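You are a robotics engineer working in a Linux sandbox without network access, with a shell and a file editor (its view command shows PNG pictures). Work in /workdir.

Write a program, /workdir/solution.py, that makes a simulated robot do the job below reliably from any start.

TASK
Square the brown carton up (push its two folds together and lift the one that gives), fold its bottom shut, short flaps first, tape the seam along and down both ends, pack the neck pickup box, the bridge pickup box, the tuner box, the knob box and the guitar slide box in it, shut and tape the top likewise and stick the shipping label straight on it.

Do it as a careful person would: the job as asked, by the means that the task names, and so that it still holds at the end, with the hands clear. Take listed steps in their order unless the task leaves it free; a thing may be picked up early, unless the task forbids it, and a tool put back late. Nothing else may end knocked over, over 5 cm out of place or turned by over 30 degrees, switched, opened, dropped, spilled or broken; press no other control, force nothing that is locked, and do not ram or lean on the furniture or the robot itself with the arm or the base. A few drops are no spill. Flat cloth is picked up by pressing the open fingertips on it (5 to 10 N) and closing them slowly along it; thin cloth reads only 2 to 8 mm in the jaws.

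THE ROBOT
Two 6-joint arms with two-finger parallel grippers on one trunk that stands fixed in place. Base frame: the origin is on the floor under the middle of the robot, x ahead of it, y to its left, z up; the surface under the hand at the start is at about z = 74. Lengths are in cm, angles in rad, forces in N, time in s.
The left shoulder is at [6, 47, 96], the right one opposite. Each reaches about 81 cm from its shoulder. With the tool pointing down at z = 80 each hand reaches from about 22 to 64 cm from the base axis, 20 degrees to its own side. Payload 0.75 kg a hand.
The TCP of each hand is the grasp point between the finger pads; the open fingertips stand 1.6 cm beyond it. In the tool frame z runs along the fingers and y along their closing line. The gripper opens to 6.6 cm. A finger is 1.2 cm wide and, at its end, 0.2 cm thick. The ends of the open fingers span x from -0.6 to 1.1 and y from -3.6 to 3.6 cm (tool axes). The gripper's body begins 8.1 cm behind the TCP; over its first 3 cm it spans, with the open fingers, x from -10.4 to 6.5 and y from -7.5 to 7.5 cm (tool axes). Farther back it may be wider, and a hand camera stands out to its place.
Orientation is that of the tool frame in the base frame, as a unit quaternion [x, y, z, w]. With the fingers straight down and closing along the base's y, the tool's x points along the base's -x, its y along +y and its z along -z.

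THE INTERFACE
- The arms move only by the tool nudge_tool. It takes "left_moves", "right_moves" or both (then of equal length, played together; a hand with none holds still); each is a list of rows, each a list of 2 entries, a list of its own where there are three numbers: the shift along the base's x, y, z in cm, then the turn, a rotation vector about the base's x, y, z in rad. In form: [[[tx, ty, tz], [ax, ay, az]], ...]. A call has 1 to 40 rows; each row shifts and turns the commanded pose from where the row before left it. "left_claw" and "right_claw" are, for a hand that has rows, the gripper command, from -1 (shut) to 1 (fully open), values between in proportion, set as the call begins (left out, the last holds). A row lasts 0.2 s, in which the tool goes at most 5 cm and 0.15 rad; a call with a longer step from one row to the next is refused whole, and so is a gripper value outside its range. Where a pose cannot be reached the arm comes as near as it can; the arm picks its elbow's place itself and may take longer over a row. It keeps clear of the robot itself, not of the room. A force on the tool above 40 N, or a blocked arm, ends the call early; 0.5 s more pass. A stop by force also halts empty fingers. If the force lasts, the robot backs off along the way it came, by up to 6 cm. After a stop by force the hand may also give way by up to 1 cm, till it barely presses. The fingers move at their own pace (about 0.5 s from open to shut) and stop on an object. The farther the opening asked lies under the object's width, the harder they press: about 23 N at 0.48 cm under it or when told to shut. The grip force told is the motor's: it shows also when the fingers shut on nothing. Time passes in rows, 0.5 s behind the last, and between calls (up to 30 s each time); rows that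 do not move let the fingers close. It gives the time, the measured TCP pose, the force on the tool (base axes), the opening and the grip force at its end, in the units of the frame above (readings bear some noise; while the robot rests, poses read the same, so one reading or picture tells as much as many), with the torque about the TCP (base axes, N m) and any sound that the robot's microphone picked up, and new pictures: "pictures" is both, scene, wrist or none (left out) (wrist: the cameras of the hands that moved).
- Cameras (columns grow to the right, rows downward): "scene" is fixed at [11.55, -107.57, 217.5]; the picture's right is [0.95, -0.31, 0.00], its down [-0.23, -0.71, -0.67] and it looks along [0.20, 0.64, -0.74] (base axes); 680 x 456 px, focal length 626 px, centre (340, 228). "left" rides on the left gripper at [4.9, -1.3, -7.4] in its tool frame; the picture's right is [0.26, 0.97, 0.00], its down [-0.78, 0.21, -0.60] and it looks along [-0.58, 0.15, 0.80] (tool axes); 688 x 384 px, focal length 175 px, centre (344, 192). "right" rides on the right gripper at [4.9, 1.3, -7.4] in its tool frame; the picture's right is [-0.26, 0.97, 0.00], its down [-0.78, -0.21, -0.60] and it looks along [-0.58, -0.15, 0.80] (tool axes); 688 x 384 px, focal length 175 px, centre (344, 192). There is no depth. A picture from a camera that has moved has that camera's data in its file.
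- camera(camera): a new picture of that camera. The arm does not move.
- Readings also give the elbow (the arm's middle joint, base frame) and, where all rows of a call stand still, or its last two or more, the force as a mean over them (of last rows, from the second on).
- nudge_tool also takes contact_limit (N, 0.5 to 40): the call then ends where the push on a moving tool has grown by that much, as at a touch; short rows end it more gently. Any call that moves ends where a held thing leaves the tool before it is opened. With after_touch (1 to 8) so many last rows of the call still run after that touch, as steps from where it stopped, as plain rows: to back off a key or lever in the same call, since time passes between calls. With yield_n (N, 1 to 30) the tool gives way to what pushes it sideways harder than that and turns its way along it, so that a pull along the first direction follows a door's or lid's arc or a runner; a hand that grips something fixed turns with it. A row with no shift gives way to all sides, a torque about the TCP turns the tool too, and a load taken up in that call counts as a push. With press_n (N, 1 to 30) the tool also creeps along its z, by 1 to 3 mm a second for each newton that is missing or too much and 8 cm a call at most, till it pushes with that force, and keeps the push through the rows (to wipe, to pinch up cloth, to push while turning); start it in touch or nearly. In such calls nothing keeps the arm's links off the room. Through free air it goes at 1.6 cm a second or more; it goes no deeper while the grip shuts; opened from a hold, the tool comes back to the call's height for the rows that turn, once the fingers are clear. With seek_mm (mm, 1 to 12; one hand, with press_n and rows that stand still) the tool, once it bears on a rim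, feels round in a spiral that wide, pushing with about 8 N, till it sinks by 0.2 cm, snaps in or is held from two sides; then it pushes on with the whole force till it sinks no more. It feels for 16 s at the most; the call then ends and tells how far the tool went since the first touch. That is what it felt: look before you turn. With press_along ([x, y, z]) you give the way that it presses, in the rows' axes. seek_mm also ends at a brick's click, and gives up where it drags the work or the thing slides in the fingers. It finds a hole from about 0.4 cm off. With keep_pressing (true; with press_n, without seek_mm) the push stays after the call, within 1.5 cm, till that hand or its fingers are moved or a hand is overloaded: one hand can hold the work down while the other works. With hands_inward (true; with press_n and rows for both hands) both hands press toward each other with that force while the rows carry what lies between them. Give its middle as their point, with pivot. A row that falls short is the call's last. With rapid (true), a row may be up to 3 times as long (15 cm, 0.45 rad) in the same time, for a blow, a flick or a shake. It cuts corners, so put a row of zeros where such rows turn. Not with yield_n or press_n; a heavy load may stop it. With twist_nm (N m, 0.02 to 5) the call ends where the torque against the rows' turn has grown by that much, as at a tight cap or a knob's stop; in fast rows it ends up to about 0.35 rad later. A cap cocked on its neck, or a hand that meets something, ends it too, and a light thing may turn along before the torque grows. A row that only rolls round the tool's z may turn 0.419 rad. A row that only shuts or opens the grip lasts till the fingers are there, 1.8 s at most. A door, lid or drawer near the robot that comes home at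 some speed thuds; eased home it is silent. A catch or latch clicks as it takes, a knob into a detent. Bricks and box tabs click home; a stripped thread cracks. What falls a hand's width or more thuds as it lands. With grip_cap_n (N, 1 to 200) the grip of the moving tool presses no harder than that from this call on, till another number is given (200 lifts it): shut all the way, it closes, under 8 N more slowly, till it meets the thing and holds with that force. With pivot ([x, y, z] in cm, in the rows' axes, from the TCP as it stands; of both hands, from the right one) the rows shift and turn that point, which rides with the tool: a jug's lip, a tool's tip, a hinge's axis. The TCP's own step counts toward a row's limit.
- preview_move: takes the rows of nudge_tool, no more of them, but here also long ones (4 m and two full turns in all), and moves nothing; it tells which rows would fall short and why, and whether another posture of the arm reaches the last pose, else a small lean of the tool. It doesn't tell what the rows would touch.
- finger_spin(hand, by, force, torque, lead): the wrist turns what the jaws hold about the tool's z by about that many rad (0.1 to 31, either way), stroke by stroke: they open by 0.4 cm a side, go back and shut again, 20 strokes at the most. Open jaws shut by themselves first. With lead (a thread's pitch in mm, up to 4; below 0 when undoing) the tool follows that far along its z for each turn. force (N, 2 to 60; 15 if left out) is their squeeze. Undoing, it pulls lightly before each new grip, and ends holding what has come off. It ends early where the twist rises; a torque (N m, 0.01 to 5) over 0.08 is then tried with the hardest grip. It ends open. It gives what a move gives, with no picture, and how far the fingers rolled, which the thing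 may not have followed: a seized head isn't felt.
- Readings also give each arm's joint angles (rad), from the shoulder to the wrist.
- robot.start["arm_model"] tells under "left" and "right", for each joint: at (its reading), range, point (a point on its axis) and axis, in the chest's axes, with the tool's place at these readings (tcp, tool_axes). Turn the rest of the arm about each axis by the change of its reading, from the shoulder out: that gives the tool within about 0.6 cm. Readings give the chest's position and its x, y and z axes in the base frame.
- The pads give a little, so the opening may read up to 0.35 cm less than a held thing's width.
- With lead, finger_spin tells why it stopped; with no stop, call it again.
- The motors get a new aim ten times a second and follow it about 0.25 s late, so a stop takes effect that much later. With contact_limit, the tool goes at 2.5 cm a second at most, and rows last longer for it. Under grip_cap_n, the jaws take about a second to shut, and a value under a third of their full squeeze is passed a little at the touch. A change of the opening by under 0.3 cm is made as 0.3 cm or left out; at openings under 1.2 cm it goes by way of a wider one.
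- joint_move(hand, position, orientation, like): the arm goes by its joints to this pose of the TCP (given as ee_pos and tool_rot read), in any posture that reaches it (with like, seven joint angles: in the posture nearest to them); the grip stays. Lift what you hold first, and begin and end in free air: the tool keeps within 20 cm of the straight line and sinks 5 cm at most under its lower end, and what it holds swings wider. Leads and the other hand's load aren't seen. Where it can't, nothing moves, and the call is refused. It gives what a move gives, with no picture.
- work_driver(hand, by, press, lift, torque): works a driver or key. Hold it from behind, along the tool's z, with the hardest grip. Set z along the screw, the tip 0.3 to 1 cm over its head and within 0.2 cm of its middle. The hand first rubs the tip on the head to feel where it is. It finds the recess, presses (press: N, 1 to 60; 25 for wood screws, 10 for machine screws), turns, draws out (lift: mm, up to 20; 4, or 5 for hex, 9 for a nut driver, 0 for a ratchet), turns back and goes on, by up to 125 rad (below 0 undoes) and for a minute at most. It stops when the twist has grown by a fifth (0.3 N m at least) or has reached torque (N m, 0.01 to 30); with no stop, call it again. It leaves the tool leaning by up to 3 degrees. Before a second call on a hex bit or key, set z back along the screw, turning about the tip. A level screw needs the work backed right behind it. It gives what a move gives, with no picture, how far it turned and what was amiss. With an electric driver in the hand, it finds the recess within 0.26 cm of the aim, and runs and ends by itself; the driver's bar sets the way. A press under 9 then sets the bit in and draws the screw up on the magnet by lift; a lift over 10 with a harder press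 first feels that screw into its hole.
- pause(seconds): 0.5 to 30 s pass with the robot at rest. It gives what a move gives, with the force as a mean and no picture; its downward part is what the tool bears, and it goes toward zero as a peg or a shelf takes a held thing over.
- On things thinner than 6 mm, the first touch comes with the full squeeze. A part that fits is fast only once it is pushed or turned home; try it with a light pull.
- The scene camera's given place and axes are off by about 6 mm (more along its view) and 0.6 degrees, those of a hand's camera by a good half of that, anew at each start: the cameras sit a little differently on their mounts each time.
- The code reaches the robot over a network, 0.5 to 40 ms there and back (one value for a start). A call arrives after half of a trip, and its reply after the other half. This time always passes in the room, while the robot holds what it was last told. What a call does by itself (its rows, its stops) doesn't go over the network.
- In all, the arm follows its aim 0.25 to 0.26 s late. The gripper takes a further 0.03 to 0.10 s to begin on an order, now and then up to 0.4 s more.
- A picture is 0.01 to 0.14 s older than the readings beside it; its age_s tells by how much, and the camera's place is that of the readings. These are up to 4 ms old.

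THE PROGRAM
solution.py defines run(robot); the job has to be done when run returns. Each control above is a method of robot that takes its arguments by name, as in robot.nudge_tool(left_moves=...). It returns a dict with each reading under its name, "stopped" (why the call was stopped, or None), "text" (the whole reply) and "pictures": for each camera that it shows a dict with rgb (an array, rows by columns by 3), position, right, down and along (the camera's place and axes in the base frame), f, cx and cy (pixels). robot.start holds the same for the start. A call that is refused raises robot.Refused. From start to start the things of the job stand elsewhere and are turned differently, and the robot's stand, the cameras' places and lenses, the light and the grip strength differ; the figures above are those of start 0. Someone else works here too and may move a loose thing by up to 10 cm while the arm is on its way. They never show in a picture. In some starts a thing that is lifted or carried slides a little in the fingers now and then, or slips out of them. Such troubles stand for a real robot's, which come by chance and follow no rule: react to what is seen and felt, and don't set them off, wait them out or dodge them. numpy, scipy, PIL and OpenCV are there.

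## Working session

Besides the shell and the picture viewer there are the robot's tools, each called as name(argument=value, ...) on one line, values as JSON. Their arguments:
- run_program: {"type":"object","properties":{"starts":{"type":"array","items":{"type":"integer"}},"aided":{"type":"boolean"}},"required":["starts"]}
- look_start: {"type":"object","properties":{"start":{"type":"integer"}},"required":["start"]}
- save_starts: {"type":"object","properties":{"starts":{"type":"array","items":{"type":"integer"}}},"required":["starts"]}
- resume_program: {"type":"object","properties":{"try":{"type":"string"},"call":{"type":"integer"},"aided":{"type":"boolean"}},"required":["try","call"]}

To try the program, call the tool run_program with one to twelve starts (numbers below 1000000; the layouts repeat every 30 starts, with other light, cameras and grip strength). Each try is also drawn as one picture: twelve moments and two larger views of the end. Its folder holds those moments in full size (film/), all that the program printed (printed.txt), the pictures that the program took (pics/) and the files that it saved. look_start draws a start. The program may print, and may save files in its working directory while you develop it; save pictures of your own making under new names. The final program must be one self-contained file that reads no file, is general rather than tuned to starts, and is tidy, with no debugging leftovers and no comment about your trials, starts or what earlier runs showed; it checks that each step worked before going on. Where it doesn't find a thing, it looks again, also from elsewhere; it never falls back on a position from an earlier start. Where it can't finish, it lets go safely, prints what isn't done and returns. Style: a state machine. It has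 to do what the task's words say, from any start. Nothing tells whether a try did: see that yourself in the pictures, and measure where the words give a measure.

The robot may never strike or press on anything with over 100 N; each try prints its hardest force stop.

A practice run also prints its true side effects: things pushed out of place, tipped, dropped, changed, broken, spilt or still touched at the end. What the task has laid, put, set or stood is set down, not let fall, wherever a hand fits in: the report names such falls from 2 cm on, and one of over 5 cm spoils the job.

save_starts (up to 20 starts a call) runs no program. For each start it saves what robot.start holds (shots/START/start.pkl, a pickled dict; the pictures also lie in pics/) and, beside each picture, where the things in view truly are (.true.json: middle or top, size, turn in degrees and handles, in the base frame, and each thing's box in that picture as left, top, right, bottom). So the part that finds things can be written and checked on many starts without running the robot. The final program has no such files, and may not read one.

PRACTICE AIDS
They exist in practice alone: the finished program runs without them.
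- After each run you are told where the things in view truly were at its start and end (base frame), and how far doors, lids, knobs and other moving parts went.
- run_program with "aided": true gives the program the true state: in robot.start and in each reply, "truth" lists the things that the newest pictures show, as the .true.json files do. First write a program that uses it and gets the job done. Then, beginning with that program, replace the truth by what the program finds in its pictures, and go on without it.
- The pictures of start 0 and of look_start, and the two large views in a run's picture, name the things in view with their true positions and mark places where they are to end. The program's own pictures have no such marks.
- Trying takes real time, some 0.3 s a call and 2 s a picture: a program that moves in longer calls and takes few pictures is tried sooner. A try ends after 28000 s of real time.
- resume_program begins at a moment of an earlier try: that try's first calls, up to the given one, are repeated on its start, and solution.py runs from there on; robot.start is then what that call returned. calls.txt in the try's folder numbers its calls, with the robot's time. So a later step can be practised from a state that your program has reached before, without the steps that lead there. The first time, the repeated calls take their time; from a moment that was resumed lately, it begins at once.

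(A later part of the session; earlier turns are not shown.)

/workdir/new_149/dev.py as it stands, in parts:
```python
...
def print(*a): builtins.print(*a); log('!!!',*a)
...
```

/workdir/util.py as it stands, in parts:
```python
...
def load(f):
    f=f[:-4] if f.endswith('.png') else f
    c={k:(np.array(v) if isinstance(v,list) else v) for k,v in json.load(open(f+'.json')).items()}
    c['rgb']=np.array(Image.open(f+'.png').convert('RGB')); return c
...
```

run_program(starts=[136,137,138,139,140,141,142,143,144,145])

```text
start 136: the program ran to its end; ended at 1074 s after 656 calls; force stops 0; side effects: none; picture: runs/149_start136/film.png
truly, at the start (base frame, cm): brown carton middle [38.3, 13.3, 74.2], turned -68.0 degrees; neck pickup box middle [47.1, 32.4, 75.8], turned -16.0 degrees; brown carton inside top [34.2, 11.6, 82.3], turned -68.0 degrees; bridge pickup box middle [64.8, 9.1, 75.8], turned -76.0 degrees; tuner box middle [36.2, 52.9, 75.7], turned 89.0 degrees; knob box middle [63.1, 32.9, 75.3], turned -141.0 degrees; guitar slide box middle [51.8, -40.8, 75.5], turned 28.0 degrees; shipping label middle [48.8, 47.1, 81.5], turned -105.0 degrees; label feeder middle [51.3, 46.4, 77.7], turned -105.0 degrees; brown carton left top flap middle [45.3, 19.3, 74.8], turned to 0.0 degrees (shut 90.0, open 0.0); brown carton front top flap middle [46.8, 16.7, 74.2], turned to 0.0 degrees (shut 90.0, open 0.0); brown carton left wall middle [37.2, 16.1, 74.8], turned to 2.0 degrees (shut 90.0, open 0.0); brown carton left bottom flap middle [29.1, 12.8, 74.8], turned to 0.0 degrees (shut 90.0, open 0.0); red tape gun middle [44.9, -22.6, 76.9], turned 9.0 degrees; brown carton front bottom flap middle [29.9, 9.9, 74.2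], turned to 0.0 degrees (shut 90.0, open 0.0)
truly, at the end (base frame, cm): shipping label middle [40.1, 0.4, 84.5], turned -158.0 degrees; label feeder middle [51.3, 46.4, 77.7], turned -105.0 degrees; brown carton left top flap middle [40.2, 8.8, 83.9], turned to 89.8 degrees (shut 90.0, open 0.0); brown carton left wall middle [38.7, 12.6, 79.2], turned to 90.0 degrees (shut 90.0, open 0.0); brown carton front top flap middle [46.6, 3.6, 84.3], turned to 90.1 degrees (shut 90.0, open 0.0); brown carton back top flap middle [38.9, 0.7, 84.3], turned to 90.1 degrees (shut 90.0, open 0.0); brown carton back wall middle [35.0, -0.7, 79.2], turned to 90.0 degrees (shut 90.0, open 0.0)
truly, parts that move: brown carton left top flap turns from 90 (shut) to 0 (open) degrees: 0 at the start, -74.3 to 105.5 on the way, 89.8 at the end; brown carton front top flap turns from 90 (shut) to 0 (open) degrees: 0 at the start, -100.3 to 90.3 on the way, 90.1 at the end; brown carton left wall turns from 90 (shut) to 0 (open) degrees: 2 at the start, 2 to 90.6 on the way, 90 at the end; brown carton left bottom flap turns from 90 (shut) to 0 (open) degrees: 0 at the start, -21.2 to 109.2 on the way, 89.7 at the end; brown carton front bottom flap turns from 90 (shut) to 0 (open) degrees: 0 at the start, -1.5 to 90.3 on the way, 90 at the end; brown carton back bottom flap turns from 90 (shut) to 0 (open) degrees: 0 at the start, -1.5 to 90.3 on the way, 90 at the end; brown carton back wall turns from 90 (shut) to 0 (open) degrees: 178 at the start, 45 to 178 on the way, 90 at the end; brown carton right bottom flap turns from 90 (shut) to 0 (open) degrees: -0 at the start, -22.2 to 107.1 on the way, 89.7 at the end

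start 137: the program ran to its end; ended at 1071 s after 657 calls; force stops 0; side effects: none; picture: runs/149_start137/film.png
truly, at the start (base frame, cm): neck pickup box middle [43.6, 42.7, 75.8], turned 17.0 degrees; brown carton inside top [44.3, 14.0, 82.3], turned -90.0 degrees; bridge pickup box middle [49.1, 30.2, 75.8], turned 143.0 degrees; tuner box middle [33.8, 45.6, 75.7], turned -81.0 degrees; knob box middle [57.1, 50.9, 75.3], turned 168.0 degrees; guitar slide box middle [45.1, -36.7, 75.5], turned -4.0 degrees; shipping label middle [59.3, 38.0, 81.5], turned -90.0 degrees; brown carton back bottom flap middle [39.7, -2.0, 75.1], turned to 0.0 degrees (shut 90.0, open 0.0); brown carton back wall middle [48.8, -2.0, 75.1], turned to 178.0 degrees (shut 90.0, open 0.0); brown carton front bottom flap middle [39.7, 14.0, 74.2], turned to 0.0 degrees (shut 90.0, open 0.0); brown carton right wall middle [48.8, -5.0, 74.5], turned to 2.0 degrees (shut 90.0, open 0.0); brown carton left bottom flap middle [40.1, 17.0, 74.8], turned to 0.0 degrees (shut 90.0, open 0.0); brown carton left wall middle [48.8, 17.0, 74.8], turned to 2.0 degrees (shut 90.0, open 0.0); brown carton back top flap middle [57.9, -2.0, 75.1], turned to 0.0 degrees (shut 90.0, open 0.0); label feeder middle [61.9, 38.0, 77.7], turned -90.0 degrees; red tape gun middle [51.2, -24.3, 76.9], turned 5.0 degrees
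truly, at the end (base frame, cm): shipping label middle [38.9, -0.3, 84.5], turned -161.0 degrees; brown carton left wall middle [38.6, 11.0, 79.2], turned to 89.7 degrees (shut 90.0, open 0.0); brown carton left top flap middle [40.0, 7.2, 83.9], turned to 89.8 degrees (shut 90.0, open 0.0); label feeder middle [61.9, 38.0, 77.7], turned -90.0 degrees; brown carton front top flap middle [46.2, 1.9, 84.3], turned to 90.1 degrees (shut 90.0, open 0.0); brown carton back top flap middle [38.5, -0.9, 84.3], turned to 90.1 degrees (shut 90.0, open 0.0); brown carton back wall middle [34.6, -2.3, 79.2], turned to 90.3 degrees (shut 90.0, open 0.0)
truly, parts that move: brown carton back bottom flap turns from 90 (shut) to 0 (open) degrees: 0 at the start, 0 to 90.3 on the way, 89.9 at the end; brown carton back wall turns from 90 (shut) to 0 (open) degrees: 178 at the start, 45 to 178 on the way, 90.3 at the end; brown carton front bottom flap turns from 90 (shut) to 0 (open) degrees: 0 at the start, -0.1 to 90.3 on the way, 90 at the end; brown carton right wall turns from 90 (shut) to 0 (open) degrees: 2 at the start, 2 to 135 on the way, 89.7 at the end; brown carton left bottom flap turns from 90 (shut) to 0 (open) degrees: 0 at the start, -22.2 to 104.4 on the way, 89.7 at the end; brown carton left wall turns from 90 (shut) to 0 (open) degrees: 2 at the start, 2 to 91.1 on the way, 89.7 at the end; brown carton back top flap turns from 90 (shut) to 0 (open) degrees: 0 at the start, -91.3 to 90.3 on the way, 90.1 at the end; brown carton left top flap turns from 90 (shut) to 0 (open) degrees: 0 at the start, -74.9 to 100.3 on the way, 89.8 at the end
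fold_top: the flaps are not folded in

start 138: the program ran to its end; ended at 1063 s after 669 calls; force stops 0; side effects: none; picture: runs/149_start138/film.png
truly, at the start (base frame, cm): neck pickup box middle [31.6, 34.0, 75.8], turned 65.0 degrees; brown carton inside top [44.3, 13.8, 82.3], turned -82.0 degrees; bridge pickup box middle [41.6, 34.0, 75.8], turned 115.0 degrees; tuner box middle [49.7, 49.3, 75.7], turned 25.0 degrees; knob box middle [31.2, 49.7, 75.3], turned -127.0 degrees; guitar slide box middle [34.6, -42.4, 75.5], turned 142.0 degrees; shipping label middle [56.4, 36.4, 81.5], turned -93.0 degrees; brown carton left bottom flap middle [39.7, 16.2, 74.8], turned to 0.0 degrees (shut 90.0, open 0.0); brown carton front bottom flap middle [39.7, 13.2, 74.2], turned to 0.0 degrees (shut 90.0, open 0.0); brown carton left wall middle [48.4, 17.4, 74.8], turned to 2.0 degrees (shut 90.0, open 0.0); label feeder middle [59.0, 36.3, 77.7], turned -93.0 degrees; brown carton left top flap middle [57.0, 18.6, 74.8], turned to 0.0 degrees (shut 90.0, open 0.0); red tape gun middle [49.6, -19.4, 76.9], turned 4.0 degrees
truly, at the end (base frame, cm): shipping label middle [39.3, 4.1, 84.5], turned -160.0 degrees; brown carton left top flap middle [39.9, 11.5, 83.9], turned to 89.7 degrees (shut 90.0, open 0.0); brown carton left wall middle [38.4, 15.3, 79.2], turned to 89.8 degrees (shut 90.0, open 0.0); label feeder middle [59.0, 36.3, 77.7], turned -93.0 degrees; brown carton front top flap middle [46.4, 6.4, 84.3], turned to 90.0 degrees (shut 90.0, open 0.0); brown carton back top flap middle [38.7, 3.4, 84.3], turned to 90.0 degrees (shut 90.0, open 0.0); brown carton back wall middle [35.0, 1.9, 79.2], turned to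 90.2 degrees (shut 90.0, open 0.0); brown carton right top flap middle [45.2, -1.7, 83.9], turned to 89.7 degrees (shut 90.0, open 0.0)
truly, parts that move: brown carton left bottom flap turns from 90 (shut) to 0 (open) degrees: 0 at the start, -22.5 to 109.4 on the way, 89.7 at the end; brown carton front bottom flap turns from 90 (shut) to 0 (open) degrees: 0 at the start, -0.1 to 90.3 on the way, 90 at the end; brown carton left wall turns from 90 (shut) to 0 (open) degrees: 2 at the start, 2 to 91 on the way, 89.8 at the end; brown carton left top flap turns from 90 (shut) to 0 (open) degrees: 0 at the start, -72.4 to 105.7 on the way, 89.7 at the end; brown carton back bottom flap turns from 90 (shut) to 0 (open) degrees: 0 at the start, 0 to 90.3 on the way, 90 at the end; brown carton back wall turns from 90 (shut) to 0 (open) degrees: 178 at the start, 45 to 178 on the way, 90.2 at the end; brown carton back top flap turns from 90 (shut) to 0 (open) degrees: 0 at the start, -89.8 to 90.3 on the way, 90 at the end; brown carton right bottom flap turns from 90 (shut) to 0 (open) degrees: -0 at the start, -22.3 to 104.8 on the way, 89.7 at the end

start 139: the program ran to its end; ended at 1037 s after 632 calls; force stops 0; side effects: none; picture: runs/149_start139/film.png
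truly, at the start (base frame, cm): brown carton middle [44.3, 12.1, 74.2], turned -99.0 degrees; neck pickup box middle [47.7, 54.5, 75.8], turned -116.0 degrees; brown carton inside top [39.9, 12.8, 82.3], turned -99.0 degrees; bridge pickup box middle [38.2, 45.2, 75.8], turned 81.0 degrees; tuner box middle [48.7, 40.1, 75.7], turned 6.0 degrees; knob box middle [65.9, 23.3, 75.3], turned 102.0 degrees; guitar slide box middle [55.4, -41.5, 75.5], turned 161.0 degrees; shipping label middle [60.9, 38.6, 81.5], turned -72.0 degrees; brown carton back bottom flap middle [32.9, -2.3, 75.1], turned to 0.0 degrees (shut 90.0, open 0.0); label feeder middle [63.4, 39.4, 77.7], turned -72.0 degrees; brown carton right bottom flap middle [32.8, -5.4, 74.5], turned to -0.0 degrees (shut 90.0, open 0.0); brown carton back wall middle [41.9, -3.7, 75.1], turned to 178.0 degrees (shut 90.0, open 0.0); brown carton right wall middle [41.5, -6.7, 74.5], turned to 2.0 degrees (shut 90.0, open 0.0); brown carton front bottom flap middle [35.3, 13.5, 74.2], turned to 0.0 degrees (shut 90.0, open 0.0); brown carton left wall middle [44.8, 15.1, 74.8], turned to 2.0 degrees (shut 90.0, open 0.0); brown carton left bottom flap middle [36.1, 16.4, 74.8], turned to 0.0 degrees (shut 90.0, open 0.0)
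truly, at the end (base frame, cm): shipping label middle [38.8, -0.7, 84.5], turned -161.0 degrees; brown carton left wall middle [38.3, 11.5, 79.2], turned to 89.7 degrees (shut 90.0, open 0.0); brown carton left top flap middle [39.8, 7.7, 83.9], turned to 89.8 degrees (shut 90.0, open 0.0); label feeder middle [63.4, 39.4, 77.7], turned -72.0 degrees; brown carton front top flap middle [46.3, 2.7, 84.3], turned to 90.1 degrees (shut 90.0, open 0.0); brown carton back top flap middle [38.7, -0.5, 84.3], turned to 90.1 degrees (shut 90.0, open 0.0); brown carton back wall middle [34.9, -2.0, 79.2], turned to 90.3 degrees (shut 90.0, open 0.0)
truly, parts that move: brown carton back bottom flap turns from 90 (shut) to 0 (open) degrees: 0 at the start, -1.5 to 90.3 on the way, 90 at the end; brown carton right bottom flap turns from 90 (shut) to 0 (open) degrees: -0 at the start, -21.3 to 108.1 on the way, 89.7 at the end; brown carton back wall turns from 90 (shut) to 0 (open) degrees: 178 at the start, 45 to 178 on the way, 90.3 at the end; brown carton right wall turns from 90 (shut) to 0 (open) degrees: 2 at the start, 2 to 135 on the way, 89.7 at the end; brown carton front bottom flap turns from 90 (shut) to 0 (open) degrees: 0 at the start, -1.5 to 90.3 on the way, 90 at the end; brown carton left wall turns from 90 (shut) to 0 (open) degrees: 2 at the start, 2 to 135 on the way, 89.7 at the end; brown carton left bottom flap turns from 90 (shut) to 0 (open) degrees: 0 at the start, -21.9 to 109.3 on the way, 89.7 at the end; brown carton right top flap turns from 90 (shut) to 0 (open) degrees: -0 at the start, -71.5 to 102.3 on the way, 89.8 at the end

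start 140: the program ran to its end; ended at 1050 s after 639 calls; force stops 0; side effects: none; picture: runs/149_start140/film.png
truly, at the start (base frame, cm): brown carton middle [43.8, 19.0, 74.2], turned -90.0 degrees; neck pickup box middle [61.3, 25.1, 75.8], turned 71.0 degrees; brown carton inside top [39.3, 19.0, 82.3], turned -90.0 degrees; bridge pickup box middle [41.0, 36.4, 75.8], turned -109.0 degrees; tuner box middle [43.0, 59.7, 75.7], turned 71.0 degrees; knob box middle [35.0, 47.9, 75.3], turned 54.0 degrees; guitar slide box middle [44.0, -37.3, 75.5], turned -134.0 degrees; shipping label middle [54.3, 43.0, 81.5], turned -90.0 degrees; brown carton back bottom flap middle [34.7, 3.0, 75.1], turned to 0.0 degrees (shut 90.0, open 0.0); brown carton right bottom flap middle [35.1, 0.0, 74.5], turned to -0.0 degrees (shut 90.0, open 0.0); brown carton back wall middle [43.8, 3.0, 75.1], turned to 178.0 degrees (shut 90.0, open 0.0); brown carton right wall middle [43.8, 0.0, 74.5], turned to 2.0 degrees (shut 90.0, open 0.0); brown carton front bottom flap middle [34.7, 19.0, 74.2], turned to 0.0 degrees (shut 90.0, open 0.0); label feeder middle [56.9, 43.0, 77.7], turned -90.0 degrees; brown carton left bottom flap middle [35.0, 22.0, 74.8], turned to 0.0 degrees (shut 90.0, open 0.0); brown carton back top flap middle [52.9, 3.0, 75.1], turned to 0.0 degrees (shut 90.0, open 0.0)
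truly, at the end (base frame, cm): shipping label middle [38.5, 4.1, 84.5], turned -157.0 degrees; brown carton left top flap middle [38.9, 11.9, 83.9], turned to 89.8 degrees (shut 90.0, open 0.0); brown carton left wall middle [37.2, 15.6, 79.2], turned to 89.8 degrees (shut 90.0, open 0.0); label feeder middle [56.9, 43.0, 77.7], turned -90.0 degrees; brown carton front top flap middle [45.5, 7.0, 84.3], turned to 90.1 degrees (shut 90.0, open 0.0); brown carton back top flap middle [38.0, 3.7, 84.3], turned to 90.0 degrees (shut 90.0, open 0.0); brown carton back wall middle [34.3, 2.0, 79.2], turned to 90.2 degrees (shut 90.0, open 0.0); brown carton right top flap middle [44.6, -1.2, 83.9], turned to 89.8 degrees (shut 90.0, open 0.0)
truly, parts that move: brown carton back bottom flap turns from 90 (shut) to 0 (open) degrees: 0 at the start, 0 to 90.3 on the way, 90 at the end; brown carton right bottom flap turns from 90 (shut) to 0 (open) degrees: -0 at the start, -21.3 to 107.1 on the way, 89.7 at the end; brown carton back wall turns from 90 (shut) to 0 (open) degrees: 178 at the start, 45 to 178 on the way, 90.2 at the end; brown carton right wall turns from 90 (shut) to 0 (open) degrees: 2 at the start, 2 to 135 on the way, 89.8 at the end; brown carton front bottom flap turns from 90 (shut) to 0 (open) degrees: 0 at the start, -0.1 to 90.3 on the way, 90 at the end; brown carton left bottom flap turns from 90 (shut) to 0 (open) degrees: 0 at the start, -19.5 to 108.6 on the way, 89.7 at the end; brown carton back top flap turns from 90 (shut) to 0 (open) degrees: 0 at the start, -92.2 to 90.3 on the way, 90 at the end; brown carton left wall turns from 90 (shut) to 0 (open) degrees: 2 at the start, 2 to 91.6 on the way, 89.8 at the end

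start 141: the program ran to its end; ended at 1064 s after 641 calls; force stops 0; side effects: none; picture: runs/149_start141/film.png
truly, at the start (base frame, cm): neck pickup box middle [36.0, 32.4, 75.8], turned 46.0 degrees; brown carton inside top [42.5, 12.4, 82.3], turned -77.0 degrees; bridge pickup box middle [48.8, 32.2, 75.8], turned 4.0 degrees; tuner box middle [37.7, 47.3, 75.7], turned 53.0 degrees; knob box middle [59.7, 52.2, 75.3], turned -66.0 degrees; guitar slide box middle [60.6, -40.1, 75.5], turned 145.0 degrees; shipping label middle [60.9, 36.9, 81.5], turned -104.0 degrees; brown carton front bottom flap middle [38.0, 11.3, 74.2], turned to 0.0 degrees (shut 90.0, open 0.0); brown carton back bottom flap middle [41.5, -4.3, 75.1], turned to 0.0 degrees (shut 90.0, open 0.0); brown carton left bottom flap middle [37.7, 14.4, 74.8], turned to 0.0 degrees (shut 90.0, open 0.0); brown carton back wall middle [50.4, -2.2, 75.1], turned to 178.0 degrees (shut 90.0, open 0.0); brown carton left wall middle [46.2, 16.3, 74.8], turned to 2.0 degrees (shut 90.0, open 0.0); brown carton left top flap middle [54.7, 18.3, 74.8], turned to 0.0 degrees (shut 90.0, open 0.0); brown carton front top flap middle [55.8, 15.4, 74.2], turned to 0.0 degrees (shut 90.0, open 0.0); brown carton back top flap middle [59.3, -0.2, 75.1], turned to 0.0 degrees (shut 90.0, open 0.0); label feeder middle [63.4, 36.3, 77.7], turned -104.0 degrees
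truly, at the end (base frame, cm): shipping label middle [38.6, -0.8, 84.5], turned -159.0 degrees; brown carton left wall middle [37.9, 11.2, 79.2], turned to 89.7 degrees (shut 90.0, open 0.0); brown carton left top flap middle [39.4, 7.4, 83.9], turned to 89.8 degrees (shut 90.0, open 0.0); label feeder middle [63.4, 36.3, 77.7], turned -104.0 degrees; brown carton front top flap middle [45.7, 2.2, 84.3], turned to 90.0 degrees (shut 90.0, open 0.0); brown carton back top flap middle [38.1, -0.8, 84.3], turned to 90.0 degrees (shut 90.0, open 0.0)
truly, parts that move: brown carton front bottom flap turns from 90 (shut) to 0 (open) degrees: 0 at the start, -0.1 to 90.3 on the way, 90 at the end; brown carton back bottom flap turns from 90 (shut) to 0 (open) degrees: 0 at the start, 0 to 90.3 on the way, 90 at the end; brown carton left bottom flap turns from 90 (shut) to 0 (open) degrees: 0 at the start, -22.3 to 105.4 on the way, 89.7 at the end; brown carton back wall turns from 90 (shut) to 0 (open) degrees: 178 at the start, 45 to 178 on the way, 90.3 at the end; brown carton left wall turns from 90 (shut) to 0 (open) degrees: 2 at the start, 2 to 91.2 on the way, 89.7 at the end; brown carton left top flap turns from 90 (shut) to 0 (open) degrees: 0 at the start, -75.2 to 102.9 on the way, 89.8 at the end; brown carton front top flap turns from 90 (shut) to 0 (open) degrees: 0 at the start, -95 to 90.3 on the way, 90 at the end; brown carton back top flap turns from 90 (shut) to 0 (open) degrees: 0 at the start, -94.5 to 90.3 on the way, 90 at the end
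tape_top: stopped in row 8 (right hand): the held thing left the tool; the commanded pose is now the measured one

start 142: the program ran to its end; ended at 1105 s after 687 calls; force stops 0; side effects: none; picture: runs/149_start142/film.png
truly, at the start (base frame, cm): neck pickup box middle [35.4, 33.2, 75.8], turned 73.0 degrees; brown carton inside top [44.9, 19.7, 82.3], turned -108.0 degrees; bridge pickup box middle [44.6, 37.5, 75.8], turned -81.0 degrees; tuner box middle [37.0, 49.8, 75.7], turned 170.0 degrees; knob box middle [50.5, 53.4, 75.3], turned -148.0 degrees; guitar slide box middle [48.9, -36.6, 75.5], turned 1.0 degrees; shipping label middle [63.0, 36.4, 81.5], turned -95.0 degrees; brown carton back bottom flap middle [35.4, 6.0, 75.1], turned to 0.0 degrees (shut 90.0, open 0.0); brown carton right bottom flap middle [34.9, 3.0, 74.5], turned to -0.0 degrees (shut 90.0, open 0.0); brown carton back wall middle [44.1, 3.2, 75.1], turned to 178.0 degrees (shut 90.0, open 0.0); brown carton right wall middle [43.2, 0.3, 74.5], turned to 2.0 degrees (shut 90.0, open 0.0); brown carton front bottom flap middle [40.4, 21.2, 74.2], turned to 0.0 degrees (shut 90.0, open 0.0); brown carton back top flap middle [52.8, 0.3, 75.1], turned to 0.0 degrees (shut 90.0, open 0.0); brown carton left bottom flap middle [41.7, 23.9, 74.8], turned to 0.0 degrees (shut 90.0, open 0.0); brown carton left wall middle [50.0, 21.2, 74.8], turned to 2.0 degrees (shut 90.0, open 0.0); brown carton front top flap middle [57.8, 15.5, 74.2], turned to 0.0 degrees (shut 90.0, open 0.0)
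truly, at the end (base frame, cm): brown carton middle [49.6, 6.3, 79.2], turned -67.0 degrees; shipping label middle [38.8, 1.7, 84.5], turned -158.0 degrees; brown carton left top flap middle [39.3, 9.7, 83.9], turned to 89.8 degrees (shut 90.0, open 0.0); brown carton left wall middle [37.7, 13.4, 79.2], turned to 89.8 degrees (shut 90.0, open 0.0); brown carton front top flap middle [45.9, 4.7, 84.3], turned to 90.1 degrees (shut 90.0, open 0.0); brown carton back top flap middle [38.3, 1.5, 84.3], turned to 90.0 degrees (shut 90.0, open 0.0); label feeder middle [65.6, 36.2, 77.7], turned -95.0 degrees; brown carton back wall middle [34.6, -0.1, 79.2], turned to 90.2 degrees (shut 90.0, open 0.0)
truly, parts that move: brown carton back bottom flap turns from 90 (shut) to 0 (open) degrees: 0 at the start, 0 to 90.3 on the way, 90 at the end; brown carton right bottom flap turns from 90 (shut) to 0 (open) degrees: -0 at the start, -22 to 111.7 on the way, 89.7 at the end; brown carton back wall turns from 90 (shut) to 0 (open) degrees: 178 at the start, 45 to 178 on the way, 90.2 at the end; brown carton right wall turns from 90 (shut) to 0 (open) degrees: 2 at the start, 2 to 135 on the way, 89.8 at the end; brown carton front bottom flap turns from 90 (shut) to 0 (open) degrees: 0 at the start, -0.1 to 90.3 on the way, 90 at the end; brown carton back top flap turns from 90 (shut) to 0 (open) degrees: 0 at the start, -92.9 to 90.3 on the way, 90 at the end; brown carton left bottom flap turns from 90 (shut) to 0 (open) degrees: 0 at the start, -22.4 to 109.2 on the way, 89.7 at the end; brown carton left wall turns from 90 (shut) to 0 (open) degrees: 2 at the start, 2 to 92 on the way, 89.8 at the end
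square_up: the fold did not give

start 143: the program ran to its end; ended at 1042 s after 646 calls; force stops 0; side effects: none; picture: runs/149_start143/film.png
truly, at the start (base frame, cm): neck pickup box middle [33.3, 46.9, 75.8], turned -29.0 degrees; brown carton inside top [43.1, 19.1, 82.3], turned -108.0 degrees; bridge pickup box middle [44.3, 38.8, 75.8], turned 120.0 degrees; tuner box middle [36.7, 57.3, 75.7], turned -30.0 degrees; knob box middle [61.6, 56.6, 75.3], turned -115.0 degrees; guitar slide box middle [40.6, -31.4, 75.5], turned -155.0 degrees; shipping label middle [58.5, 41.7, 81.5], turned -77.0 degrees; brown carton back bottom flap middle [33.8, 5.3, 75.1], turned to 0.0 degrees (shut 90.0, open 0.0); brown carton back wall middle [42.5, 2.5, 75.1], turned to 178.0 degrees (shut 90.0, open 0.0); brown carton right wall middle [41.5, -0.4, 74.5], turned to 2.0 degrees (shut 90.0, open 0.0); brown carton left bottom flap middle [39.9, 23.3, 74.8], turned to 0.0 degrees (shut 90.0, open 0.0); brown carton front bottom flap middle [38.7, 20.5, 74.2], turned to 0.0 degrees (shut 90.0, open 0.0); brown carton left wall middle [48.3, 20.6, 74.8], turned to 2.0 degrees (shut 90.0, open 0.0); brown carton back top flap middle [51.2, -0.3, 75.1], turned to 0.0 degrees (shut 90.0, open 0.0); label feeder middle [61.1, 42.3, 77.7], turned -77.0 degrees; red tape gun middle [44.1, -19.9, 76.9], turned 1.0 degrees
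truly, at the end (base frame, cm): shipping label middle [38.8, 3.6, 84.5], turned -159.0 degrees; brown carton left top flap middle [39.5, 11.1, 83.9], turned to 89.8 degrees (shut 90.0, open 0.0); brown carton left wall middle [38.0, 14.9, 79.2], turned to 89.9 degrees (shut 90.0, open 0.0); brown carton front top flap middle [45.9, 6.0, 84.3], turned to 90.1 degrees (shut 90.0, open 0.0); label feeder middle [61.1, 42.3, 77.7], turned -77.0 degrees; brown carton back top flap middle [38.2, 3.0, 84.3], turned to 90.0 degrees (shut 90.0, open 0.0); brown carton back wall middle [34.4, 1.5, 79.2], turned to 90.1 degrees (shut 90.0, open 0.0); brown carton right top flap middle [44.6, -2.1, 83.9], turned to 89.8 degrees (shut 90.0, open 0.0)
truly, parts that move: brown carton back bottom flap turns from 90 (shut) to 0 (open) degrees: 0 at the start, 0 to 90.3 on the way, 90 at the end; brown carton back wall turns from 90 (shut) to 0 (open) degrees: 178 at the start, 45 to 178 on the way, 90.1 at the end; brown carton right wall turns from 90 (shut) to 0 (open) degrees: 2 at the start, 2 to 135 on the way, 89.9 at the end; brown carton left bottom flap turns from 90 (shut) to 0 (open) degrees: 0 at the start, -24.3 to 106.5 on the way, 89.7 at the end; brown carton front bottom flap turns from 90 (shut) to 0 (open) degrees: 0 at the start, -0.1 to 90.3 on the way, 90 at the end; brown carton left wall turns from 90 (shut) to 0 (open) degrees: 2 at the start, 2 to 90.8 on the way, 89.9 at the end; brown carton back top flap turns from 90 (shut) to 0 (open) degrees: 0 at the start, -92.7 to 90.3 on the way, 90 at the end; brown carton left top flap turns from 90 (shut) to 0 (open) degrees: 0 at the start, -74.8 to 109.1 on the way, 89.8 at the end

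start 144: the program ran to its end; ended at 1030 s after 645 calls; force stops 0; side effects: none; picture: runs/149_start144/film.png
truly, at the start (base frame, cm): neck pickup box middle [59.1, 54.0, 75.8], turned 3.0 degrees; bridge pickup box middle [37.3, 31.1, 75.8], turned 59.0 degrees; tuner box middle [36.9, 50.1, 75.7], turned 100.0 degrees; knob box middle [46.6, 39.1, 75.3], turned -12.0 degrees; guitar slide box middle [52.2, -35.2, 75.5], turned -175.0 degrees; shipping label middle [62.5, 39.9, 81.5], turned -119.0 degrees; brown carton back bottom flap middle [40.7, -2.9, 75.1], turned to 0.0 degrees (shut 90.0, open 0.0); brown carton right bottom flap middle [40.9, -6.0, 74.5], turned to -0.0 degrees (shut 90.0, open 0.0); brown carton back wall middle [49.8, -3.5, 75.1], turned to 178.0 degrees (shut 90.0, open 0.0); brown carton right wall middle [49.6, -6.5, 74.5], turned to 2.0 degrees (shut 90.0, open 0.0); brown carton front bottom flap middle [41.7, 13.0, 74.2], turned to 0.0 degrees (shut 90.0, open 0.0); brown carton left bottom flap middle [42.3, 16.0, 74.8], turned to 0.0 degrees (shut 90.0, open 0.0); brown carton back top flap middle [58.9, -4.1, 75.1], turned to 0.0 degrees (shut 90.0, open 0.0); brown carton left wall middle [51.0, 15.4, 74.8], turned to 2.0 degrees (shut 90.0, open 0.0); red tape gun middle [53.3, -22.0, 76.9], turned -6.0 degrees; brown carton front top flap middle [59.9, 11.9, 74.2], turned to 0.0 degrees (shut 90.0, open 0.0)
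truly, at the end (base frame, cm): brown carton middle [49.8, 5.6, 79.2], turned -68.0 degrees; shipping label middle [38.8, 1.4, 84.5], turned -158.0 degrees; brown carton left top flap middle [39.6, 9.0, 83.9], turned to 89.8 degrees (shut 90.0, open 0.0); brown carton left wall middle [38.0, 12.8, 79.2], turned to 89.8 degrees (shut 90.0, open 0.0); brown carton front top flap middle [46.1, 4.0, 84.3], turned to 90.1 degrees (shut 90.0, open 0.0); label feeder middle [64.8, 38.7, 77.7], turned -119.0 degrees; brown carton back top flap middle [38.5, 0.8, 84.3], turned to 90.0 degrees (shut 90.0, open 0.0); brown carton back wall middle [34.7, -0.7, 79.2], turned to 90.2 degrees (shut 90.0, open 0.0)
truly, parts that move: brown carton back bottom flap turns from 90 (shut) to 0 (open) degrees: 0 at the start, 0 to 90.3 on the way, 90 at the end; brown carton right bottom flap turns from 90 (shut) to 0 (open) degrees: -0 at the start, -21.9 to 105.9 on the way, 89.7 at the end; brown carton back wall turns from 90 (shut) to 0 (open) degrees: 178 at the start, 45 to 178 on the way, 90.2 at the end; brown carton right wall turns from 90 (shut) to 0 (open) degrees: 2 at the start, 2 to 135 on the way, 89.8 at the end; brown carton front bottom flap turns from 90 (shut) to 0 (open) degrees: 0 at the start, -0.1 to 90.3 on the way, 90 at the end; brown carton left bottom flap turns from 90 (shut) to 0 (open) degrees: 0 at the start, -22.6 to 106.9 on the way, 89.7 at the end; brown carton back top flap turns from 90 (shut) to 0 (open) degrees: 0 at the start, -95.6 to 90.3 on the way, 90 at the end; brown carton left wall turns from 90 (shut) to 0 (open) degrees: 2 at the start, 2 to 90.6 on the way, 89.8 at the end

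start 145: the program ran to its end; ended at 1028 s after 637 calls; force stops 0; side effects: none; picture: runs/149_start145/film.png
truly, at the start (base frame, cm): neck pickup box middle [36.7, 29.5, 75.8], turned -73.0 degrees; brown carton inside top [45.9, 10.5, 82.3], turned -88.0 degrees; bridge pickup box middle [47.0, 39.6, 75.8], turned -171.0 degrees; tuner box middle [38.5, 50.7, 75.7], turned 107.0 degrees; knob box middle [56.3, 52.8, 75.3], turned 23.0 degrees; guitar slide box middle [51.6, -41.8, 75.5], turned 127.0 degrees; shipping label middle [62.6, 37.3, 81.5], turned -105.0 degrees; brown carton back bottom flap middle [41.8, -5.6, 75.1], turned to 0.0 degrees (shut 90.0, open 0.0); brown carton left bottom flap middle [41.5, 13.4, 74.8], turned to 0.0 degrees (shut 90.0, open 0.0); brown carton front bottom flap middle [41.2, 10.4, 74.2], turned to 0.0 degrees (shut 90.0, open 0.0); brown carton right bottom flap middle [42.3, -8.6, 74.5], turned to -0.0 degrees (shut 90.0, open 0.0); brown carton left wall middle [50.3, 13.7, 74.8], turned to 2.0 degrees (shut 90.0, open 0.0); label feeder middle [65.1, 36.6, 77.7], turned -105.0 degrees; brown carton back wall middle [50.9, -5.3, 75.1], turned to 178.0 degrees (shut 90.0, open 0.0); brown carton right wall middle [51.0, -8.3, 74.5], turned to 2.0 degrees (shut 90.0, open 0.0); brown carton left top flap middle [59.0, 14.0, 74.8], turned to 0.0 degrees (shut 90.0, open 0.0)
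truly, at the end (base frame, cm): brown carton middle [50.1, 2.0, 79.2], turned -68.0 degrees; shipping label middle [39.3, -2.6, 84.5], turned -158.0 degrees; brown carton left wall middle [38.3, 9.3, 79.2], turned to 89.6 degrees (shut 90.0, open 0.0); brown carton left top flap middle [39.9, 5.5, 83.9], turned to 89.8 degrees (shut 90.0, open 0.0); label feeder middle [65.1, 36.6, 77.7], turned -105.0 degrees; brown carton front top flap middle [46.3, 0.5, 84.3], turned to 90.1 degrees (shut 90.0, open 0.0); brown carton back top flap middle [38.7, -2.6, 84.3], turned to 90.1 degrees (shut 90.0, open 0.0)
truly, parts that move: brown carton back bottom flap turns from 90 (shut) to 0 (open) degrees: 0 at the start, 0 to 90.3 on the way, 90 at the end; brown carton left bottom flap turns from 90 (shut) to 0 (open) degrees: 0 at the start, -23.1 to 108.8 on the way, 89.7 at the end; brown carton front bottom flap turns from 90 (shut) to 0 (open) degrees: 0 at the start, -0.1 to 90.3 on the way, 90 at the end; brown carton right bottom flap turns from 90 (shut) to 0 (open) degrees: -0 at the start, -21.5 to 104 on the way, 89.7 at the end; brown carton left wall turns from 90 (shut) to 0 (open) degrees: 2 at the start, 2 to 92 on the way, 89.6 at the end; brown carton back wall turns from 90 (shut) to 0 (open) degrees: 178 at the start, 45 to 178 on the way, 90.4 at the end; brown carton right wall turns from 90 (shut) to 0 (open) degrees: 2 at the start, 2 to 135 on the way, 89.6 at the end; brown carton left top flap turns from 90 (shut) to 0 (open) degrees: 0 at the start, -75.2 to 106.8 on the way, 89.8 at the end
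```

```bash
cd /workdir; ls runs/149_start136 runs/149_start136/film; ls runs/149_start136/pics | wc -l; ls runs/149_start136/pics | tail -12; cat sheet2.py; tail -5 runs/149_start136/calls.txt | cut -c1-200
```

```text
runs/149_start136:
calls.txt
film
film.png
pics
printed.txt
solution.py

runs/149_start136/film:
00_0s.png
01_143s.png
02_325s.png
03_542s.png
04_631s.png
05_719s.png
06_810s.png
07_840s.png
08_942s.png
09_973s.png
10_1036s.png
11_1074s.png
472
666_scene.json
666_scene.png
667_right.json
667_right.png
669_scene.json
669_scene.png
670_right.json
670_right.png
679_scene.json
679_scene.png
680_right.json
680_right.png
import sys
from PIL import Image,ImageDraw
run=sys.argv[1]; import glob
sel=[glob.glob(f'/workdir/runs/{run}/pics/{int(n):03d}_*.png')[0] for n in sys.argv[2:]]
W=Image.new('RGB',(688*3,400*((len(sel)+2)//3)))
for i,f in enumerate(sel):
    im=Image.open(f).convert('RGB'); im=im.crop((150,90,580,340)).resize((688,400),Image.LANCZOS) if 'scene' in f else im
    ImageDraw.Draw(im).text((5,5),f.split('/')[-1],fill='yellow'); W.paste(im,(688*(i%3),400*(i//3)))
W=W.resize((W.width*3//4,W.height*3//4)); W.save('/workdir/v.png')
652 1068.2 s nudge_tool
653 1069.3 s nudge_tool
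654 1069.4 s camera
655 1069.4 s camera
656 1074.3 s nudge_tool
```

View /workdir/runs/149_start141/film.png

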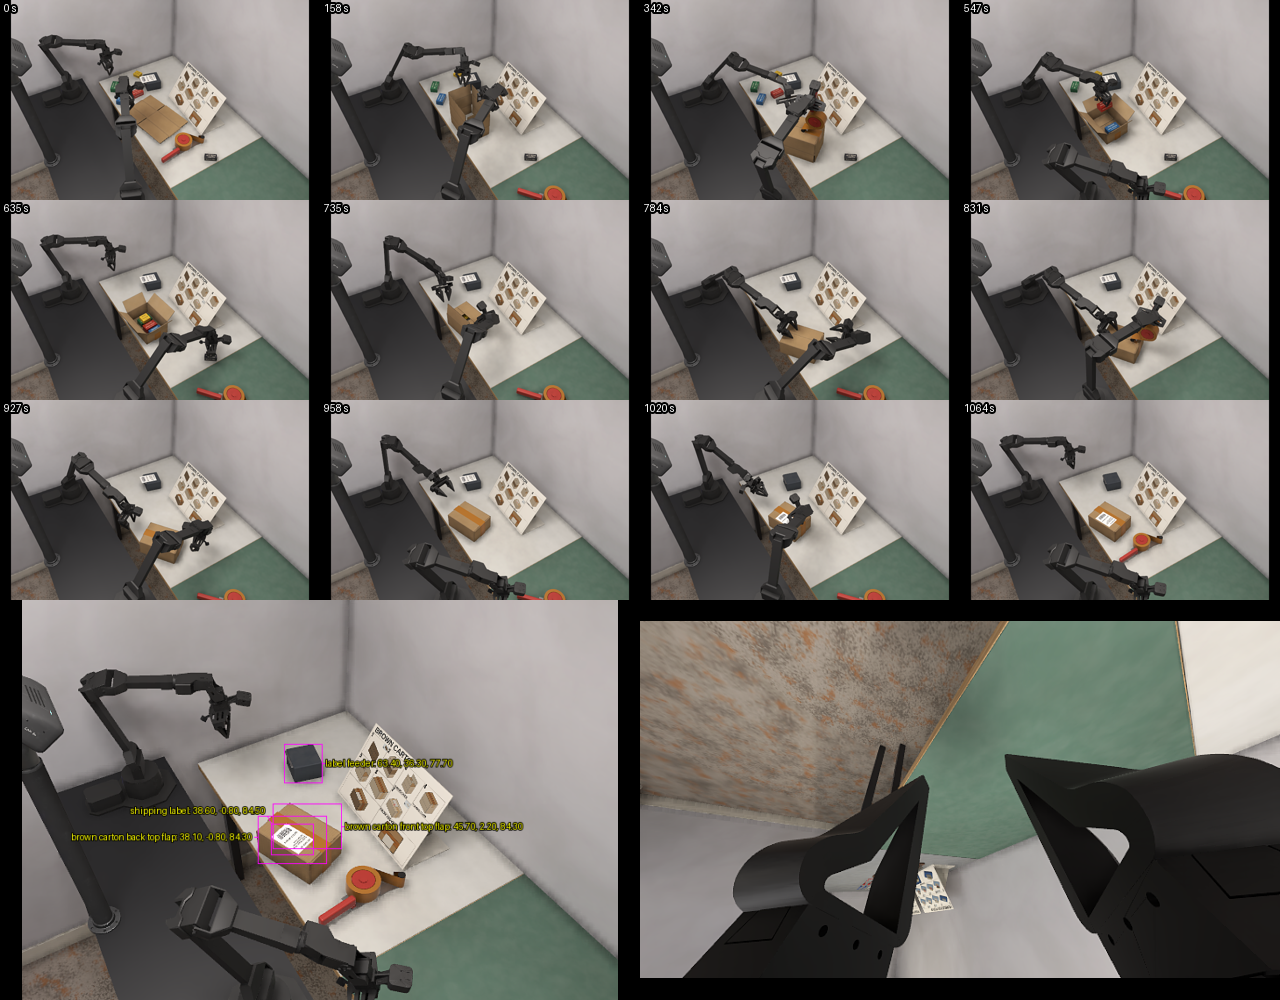

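```bash
cd /workdir && python3 - <<'E'
import glob,numpy as np
from PIL import Image,ImageDraw
W=Image.new('RGB',(5*400,2*360))
for i,s in enumerate(range(136,146)):
    f=sorted(glob.glob(f'runs/149_start{s}/film/*.png'))[-1]; im=Image.open(f).convert('RGB'); w,h=im.size
    c=im.crop((int(w*.33),int(h*.3),int(w*.75),int(h*.87))).resize((400,360),Image.LANCZOS); ImageDraw.Draw(c).text((5,5),str(s),fill='red'); W.paste(c,(400*(i%5),360*(i//5)))
W.save('v.png'); print(w,h)
# label angle against the carton, from the true places of the two long top flaps
D={136:((46.6,3.6),(38.9,.7),-158),137:((46.2,1.9),(38.5,-.9),-161),138:((46.4,6.4),(38.7,3.4),-160),139:((46.3,2.7),(38.7,-.5),-161),140:((45.5,7),(38,3.7),-157),141:((45.7,2.2),(38.1,-.8),-159),142:((45.9,4.7),(38.3,1.5),-158),143:((45.9,6),(38.2,3),-159),144:((46.1,4),(38.5,.8),-158),145:((46.3,.5),(38.7,-2.6),-158)}
for s,(a,b,l) in D.items(): print(s,round(l+180-np.degrees(np.arctan2(a[1]-b[1],a[0]-b[0])),1))
E
for s in $(seq 136 145); do echo "$s: $(cat runs/149_start$s/printed.txt | tr '\n' '|')"; done; ls runs/149_start136/pics | grep png | tr '\n' ' '
```

```text
640 400
136 1.4
137 -1.0
138 -1.3
139 -3.8
140 -0.7
141 -0.5
142 -0.8
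143 -0.3
144 -0.8
145 -0.2
136: 
137: fold_top: the flaps are not folded in|
138: 
139: 
140: 
141: tape_top: stopped in row 8 (right hand): the held thing left the tool; the commanded pose is now the measured one|
142: square_up: the fold did not give|
143: 
144: 
145: 
000_left.png 000_right.png 000_scene.png 002_right.png 005_scene.png 006_left.png 007_scene.png 008_left.png 009_scene.png 010_right.png 012_scene.png 013_right.png 027_scene.png 028_right.png 035_scene.png 036_left.png 039_scene.png 040_left.png 045_scene.png 053_scene.png 054_left.png 056_scene.png 057_left.png 058_right.png 061_scene.png 062_left.png 063_right.png 076_left.png 077_right.png 078_scene.png 081_scene.png 082_left.png 083_right.png 103_left.png 104_right.png 105_scene.png 109_left.png 110_right.png 111_scene.png 115_left.png 116_right.png 117_scene.png 120_left.png 121_right.png 122_scene.png 124_left.png 125_right.png 126_scene.png 138_left.png 139_right.png 140_scene.png 141_left.png 142_right.png 143_scene.png 144_left.png 145_right.png 146_scene.png 149_left.png 150_right.png 151_scene.png 155_left.png 156_right.png 157_scene.png 168_scene.png 169_right.png 173_left.png 174_right.png 175_scene.png 181_left.png 182_right.png 183_scene.png 188_left.png 189_right.png 190_scene.png 191_left.png 192_right.png 193_scene.png 199_left.png 200_right.png 201_scene.png 208_left.png 209_right.png 210_scene.png 216_scene.png 217_left.png 221_scene.png 222_left.png 224_scene.png 225_right.png 227_scene.png 228_right.png 236_left.png 237_right.png 238_scene.png 241_left.png 242_right.png 243_scene.png 255_left.png 256_right.png 257_scene.png 262_left.png 263_right.png 264_scene.png 289_left.png 290_right.png 291_scene.png 298_left.png 299_right.png 300_scene.png 308_left.png 309_right.png 310_scene.png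 315_left.png 316_right.png 317_scene.png 323_left.png 324_right.png 325_scene.png 331_left.png 332_right.png 333_scene.png 339_left.png 340_right.png 341_scene.png 346_scene.png 347_left.png 349_scene.png 350_left.png 355_scene.png 356_left.png 366_scene.png 367_left.png 369_scene.png 370_left.png 375_scene.png 376_left.png 386_scene.png 387_left.png 392_scene.png 393_left.png 398_scene.png 399_left.png 411_scene.png 412_left.png 415_scene.png 416_left.png 421_scene.png 422_left.png 432_scene.png 433_right.png 436_scene.png 437_right.png 442_scene.png 443_right.png 451_left.png 452_right.png 453_scene.png 459_left.png 460_right.png 461_scene.png 464_left.png 465_right.png 466_scene.png 470_left.png 471_right.png 472_scene.png 481_scene.png 482_right.png 486_left.png 487_right.png 488_scene.png 494_left.png 495_right.png 496_scene.png 501_left.png 502_right.png 503_scene.png 504_left.png 505_right.png 506_scene.png 512_left.png 513_right.png 514_scene.png 522_left.png 523_right.png 524_scene.png 530_scene.png 531_left.png 535_scene.png 536_left.png 538_scene.png 539_right.png 541_scene.png 542_right.png 548_left.png 549_right.png 550_scene.png 553_left.png 554_right.png 555_scene.png 561_left.png 562_right.png 563_scene.png 568_left.png 569_right.png 570_scene.png 593_left.png 594_right.png 595_scene.png 597_left.png 598_right.png 599_scene.png 605_left.png 606_right.png 607_scene.png 614_left.png 615_right.png 616_scene.png 619_scene.png 620_right.png 624_scene.png 625_left.png 634_scene.png 635_right.png 641_left.png 642_right.png 643_scene.png 659_left.png 660_right.png 661_scene.png 666_scene.png 667_right.png 669_scene.png 670_right.png 679_scene.png 680_right.png 
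```

View /workdir/v.png

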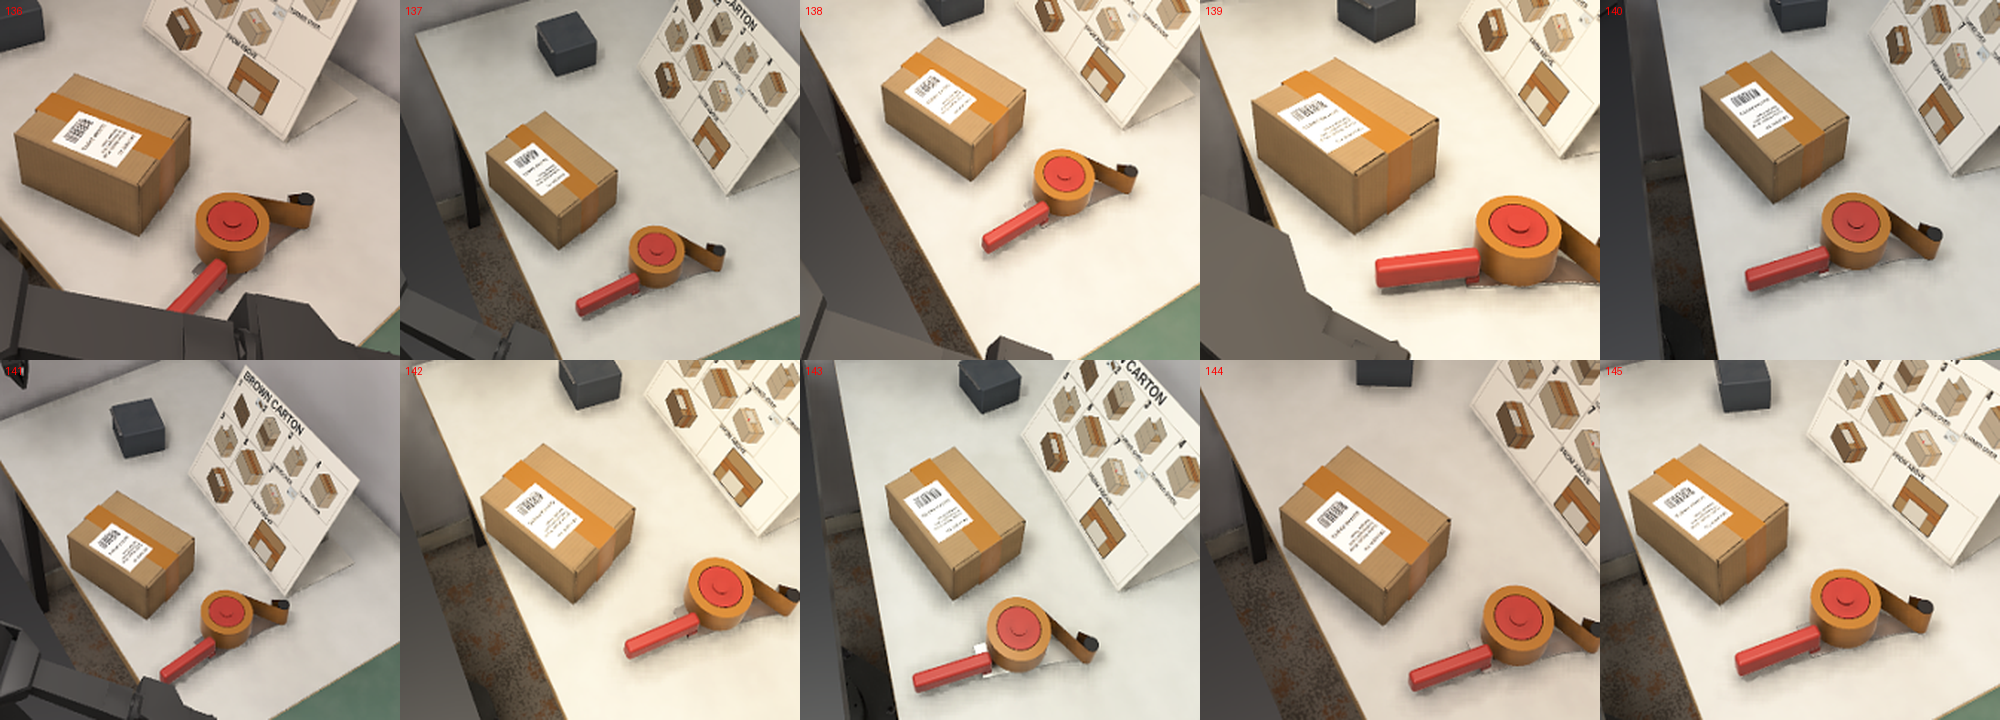

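```bash
cd /workdir && cat runs/149_start136/pics/289_left.json | head -c 600; echo; python3 - <<'E'
import glob,json,numpy as np
from PIL import Image,ImageDraw
def data(f):
    d=json.load(open(f)); return np.r_[d['position'],30*np.array(d['along'])]
def nearest(s,cam,ref):
    r=data(f'runs/149_start136/pics/{ref}_{cam}.json'); fs=[f for f in glob.glob(f'runs/149_start{s}/pics/*_{cam}.json') if abs(int(f.split('/')[-1][:3])-ref)<45]
    return min(fs,key=lambda f:np.linalg.norm(data(f)-r))
for name,refs in (('v',(('left',289),('right',290))),('v2',(('left',593),('right',594)))):
    W=Image.new('RGB',(5*400,4*260))
    for i,s in enumerate(range(136,146)):
        for j,(cam,ref) in enumerate(refs):
            f=nearest(s,cam,ref).replace('.json','.png'); im=Image.open(f).convert('RGB').crop((170,0,520,228)).resize((400,260),Image.LANCZOS)
            ImageDraw.Draw(im).text((5,5),f'{s} '+f.split('/')[-1],fill='red'); W.paste(im,(400*(i%5),260*(2*(i//5)+j)))
    W.save(name+'.png')
E
```

```text
{"position": [23.52, 2.65, 101.52], "right": [0.6377, 0.7643, -0.0964], "down": [0.5463, -0.3605, 0.756], "along": [0.5431, -0.5348, -0.6474], "f": 175.4, "cx": 344.0, "cy": 192.0, "age_s": 0.018}
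```

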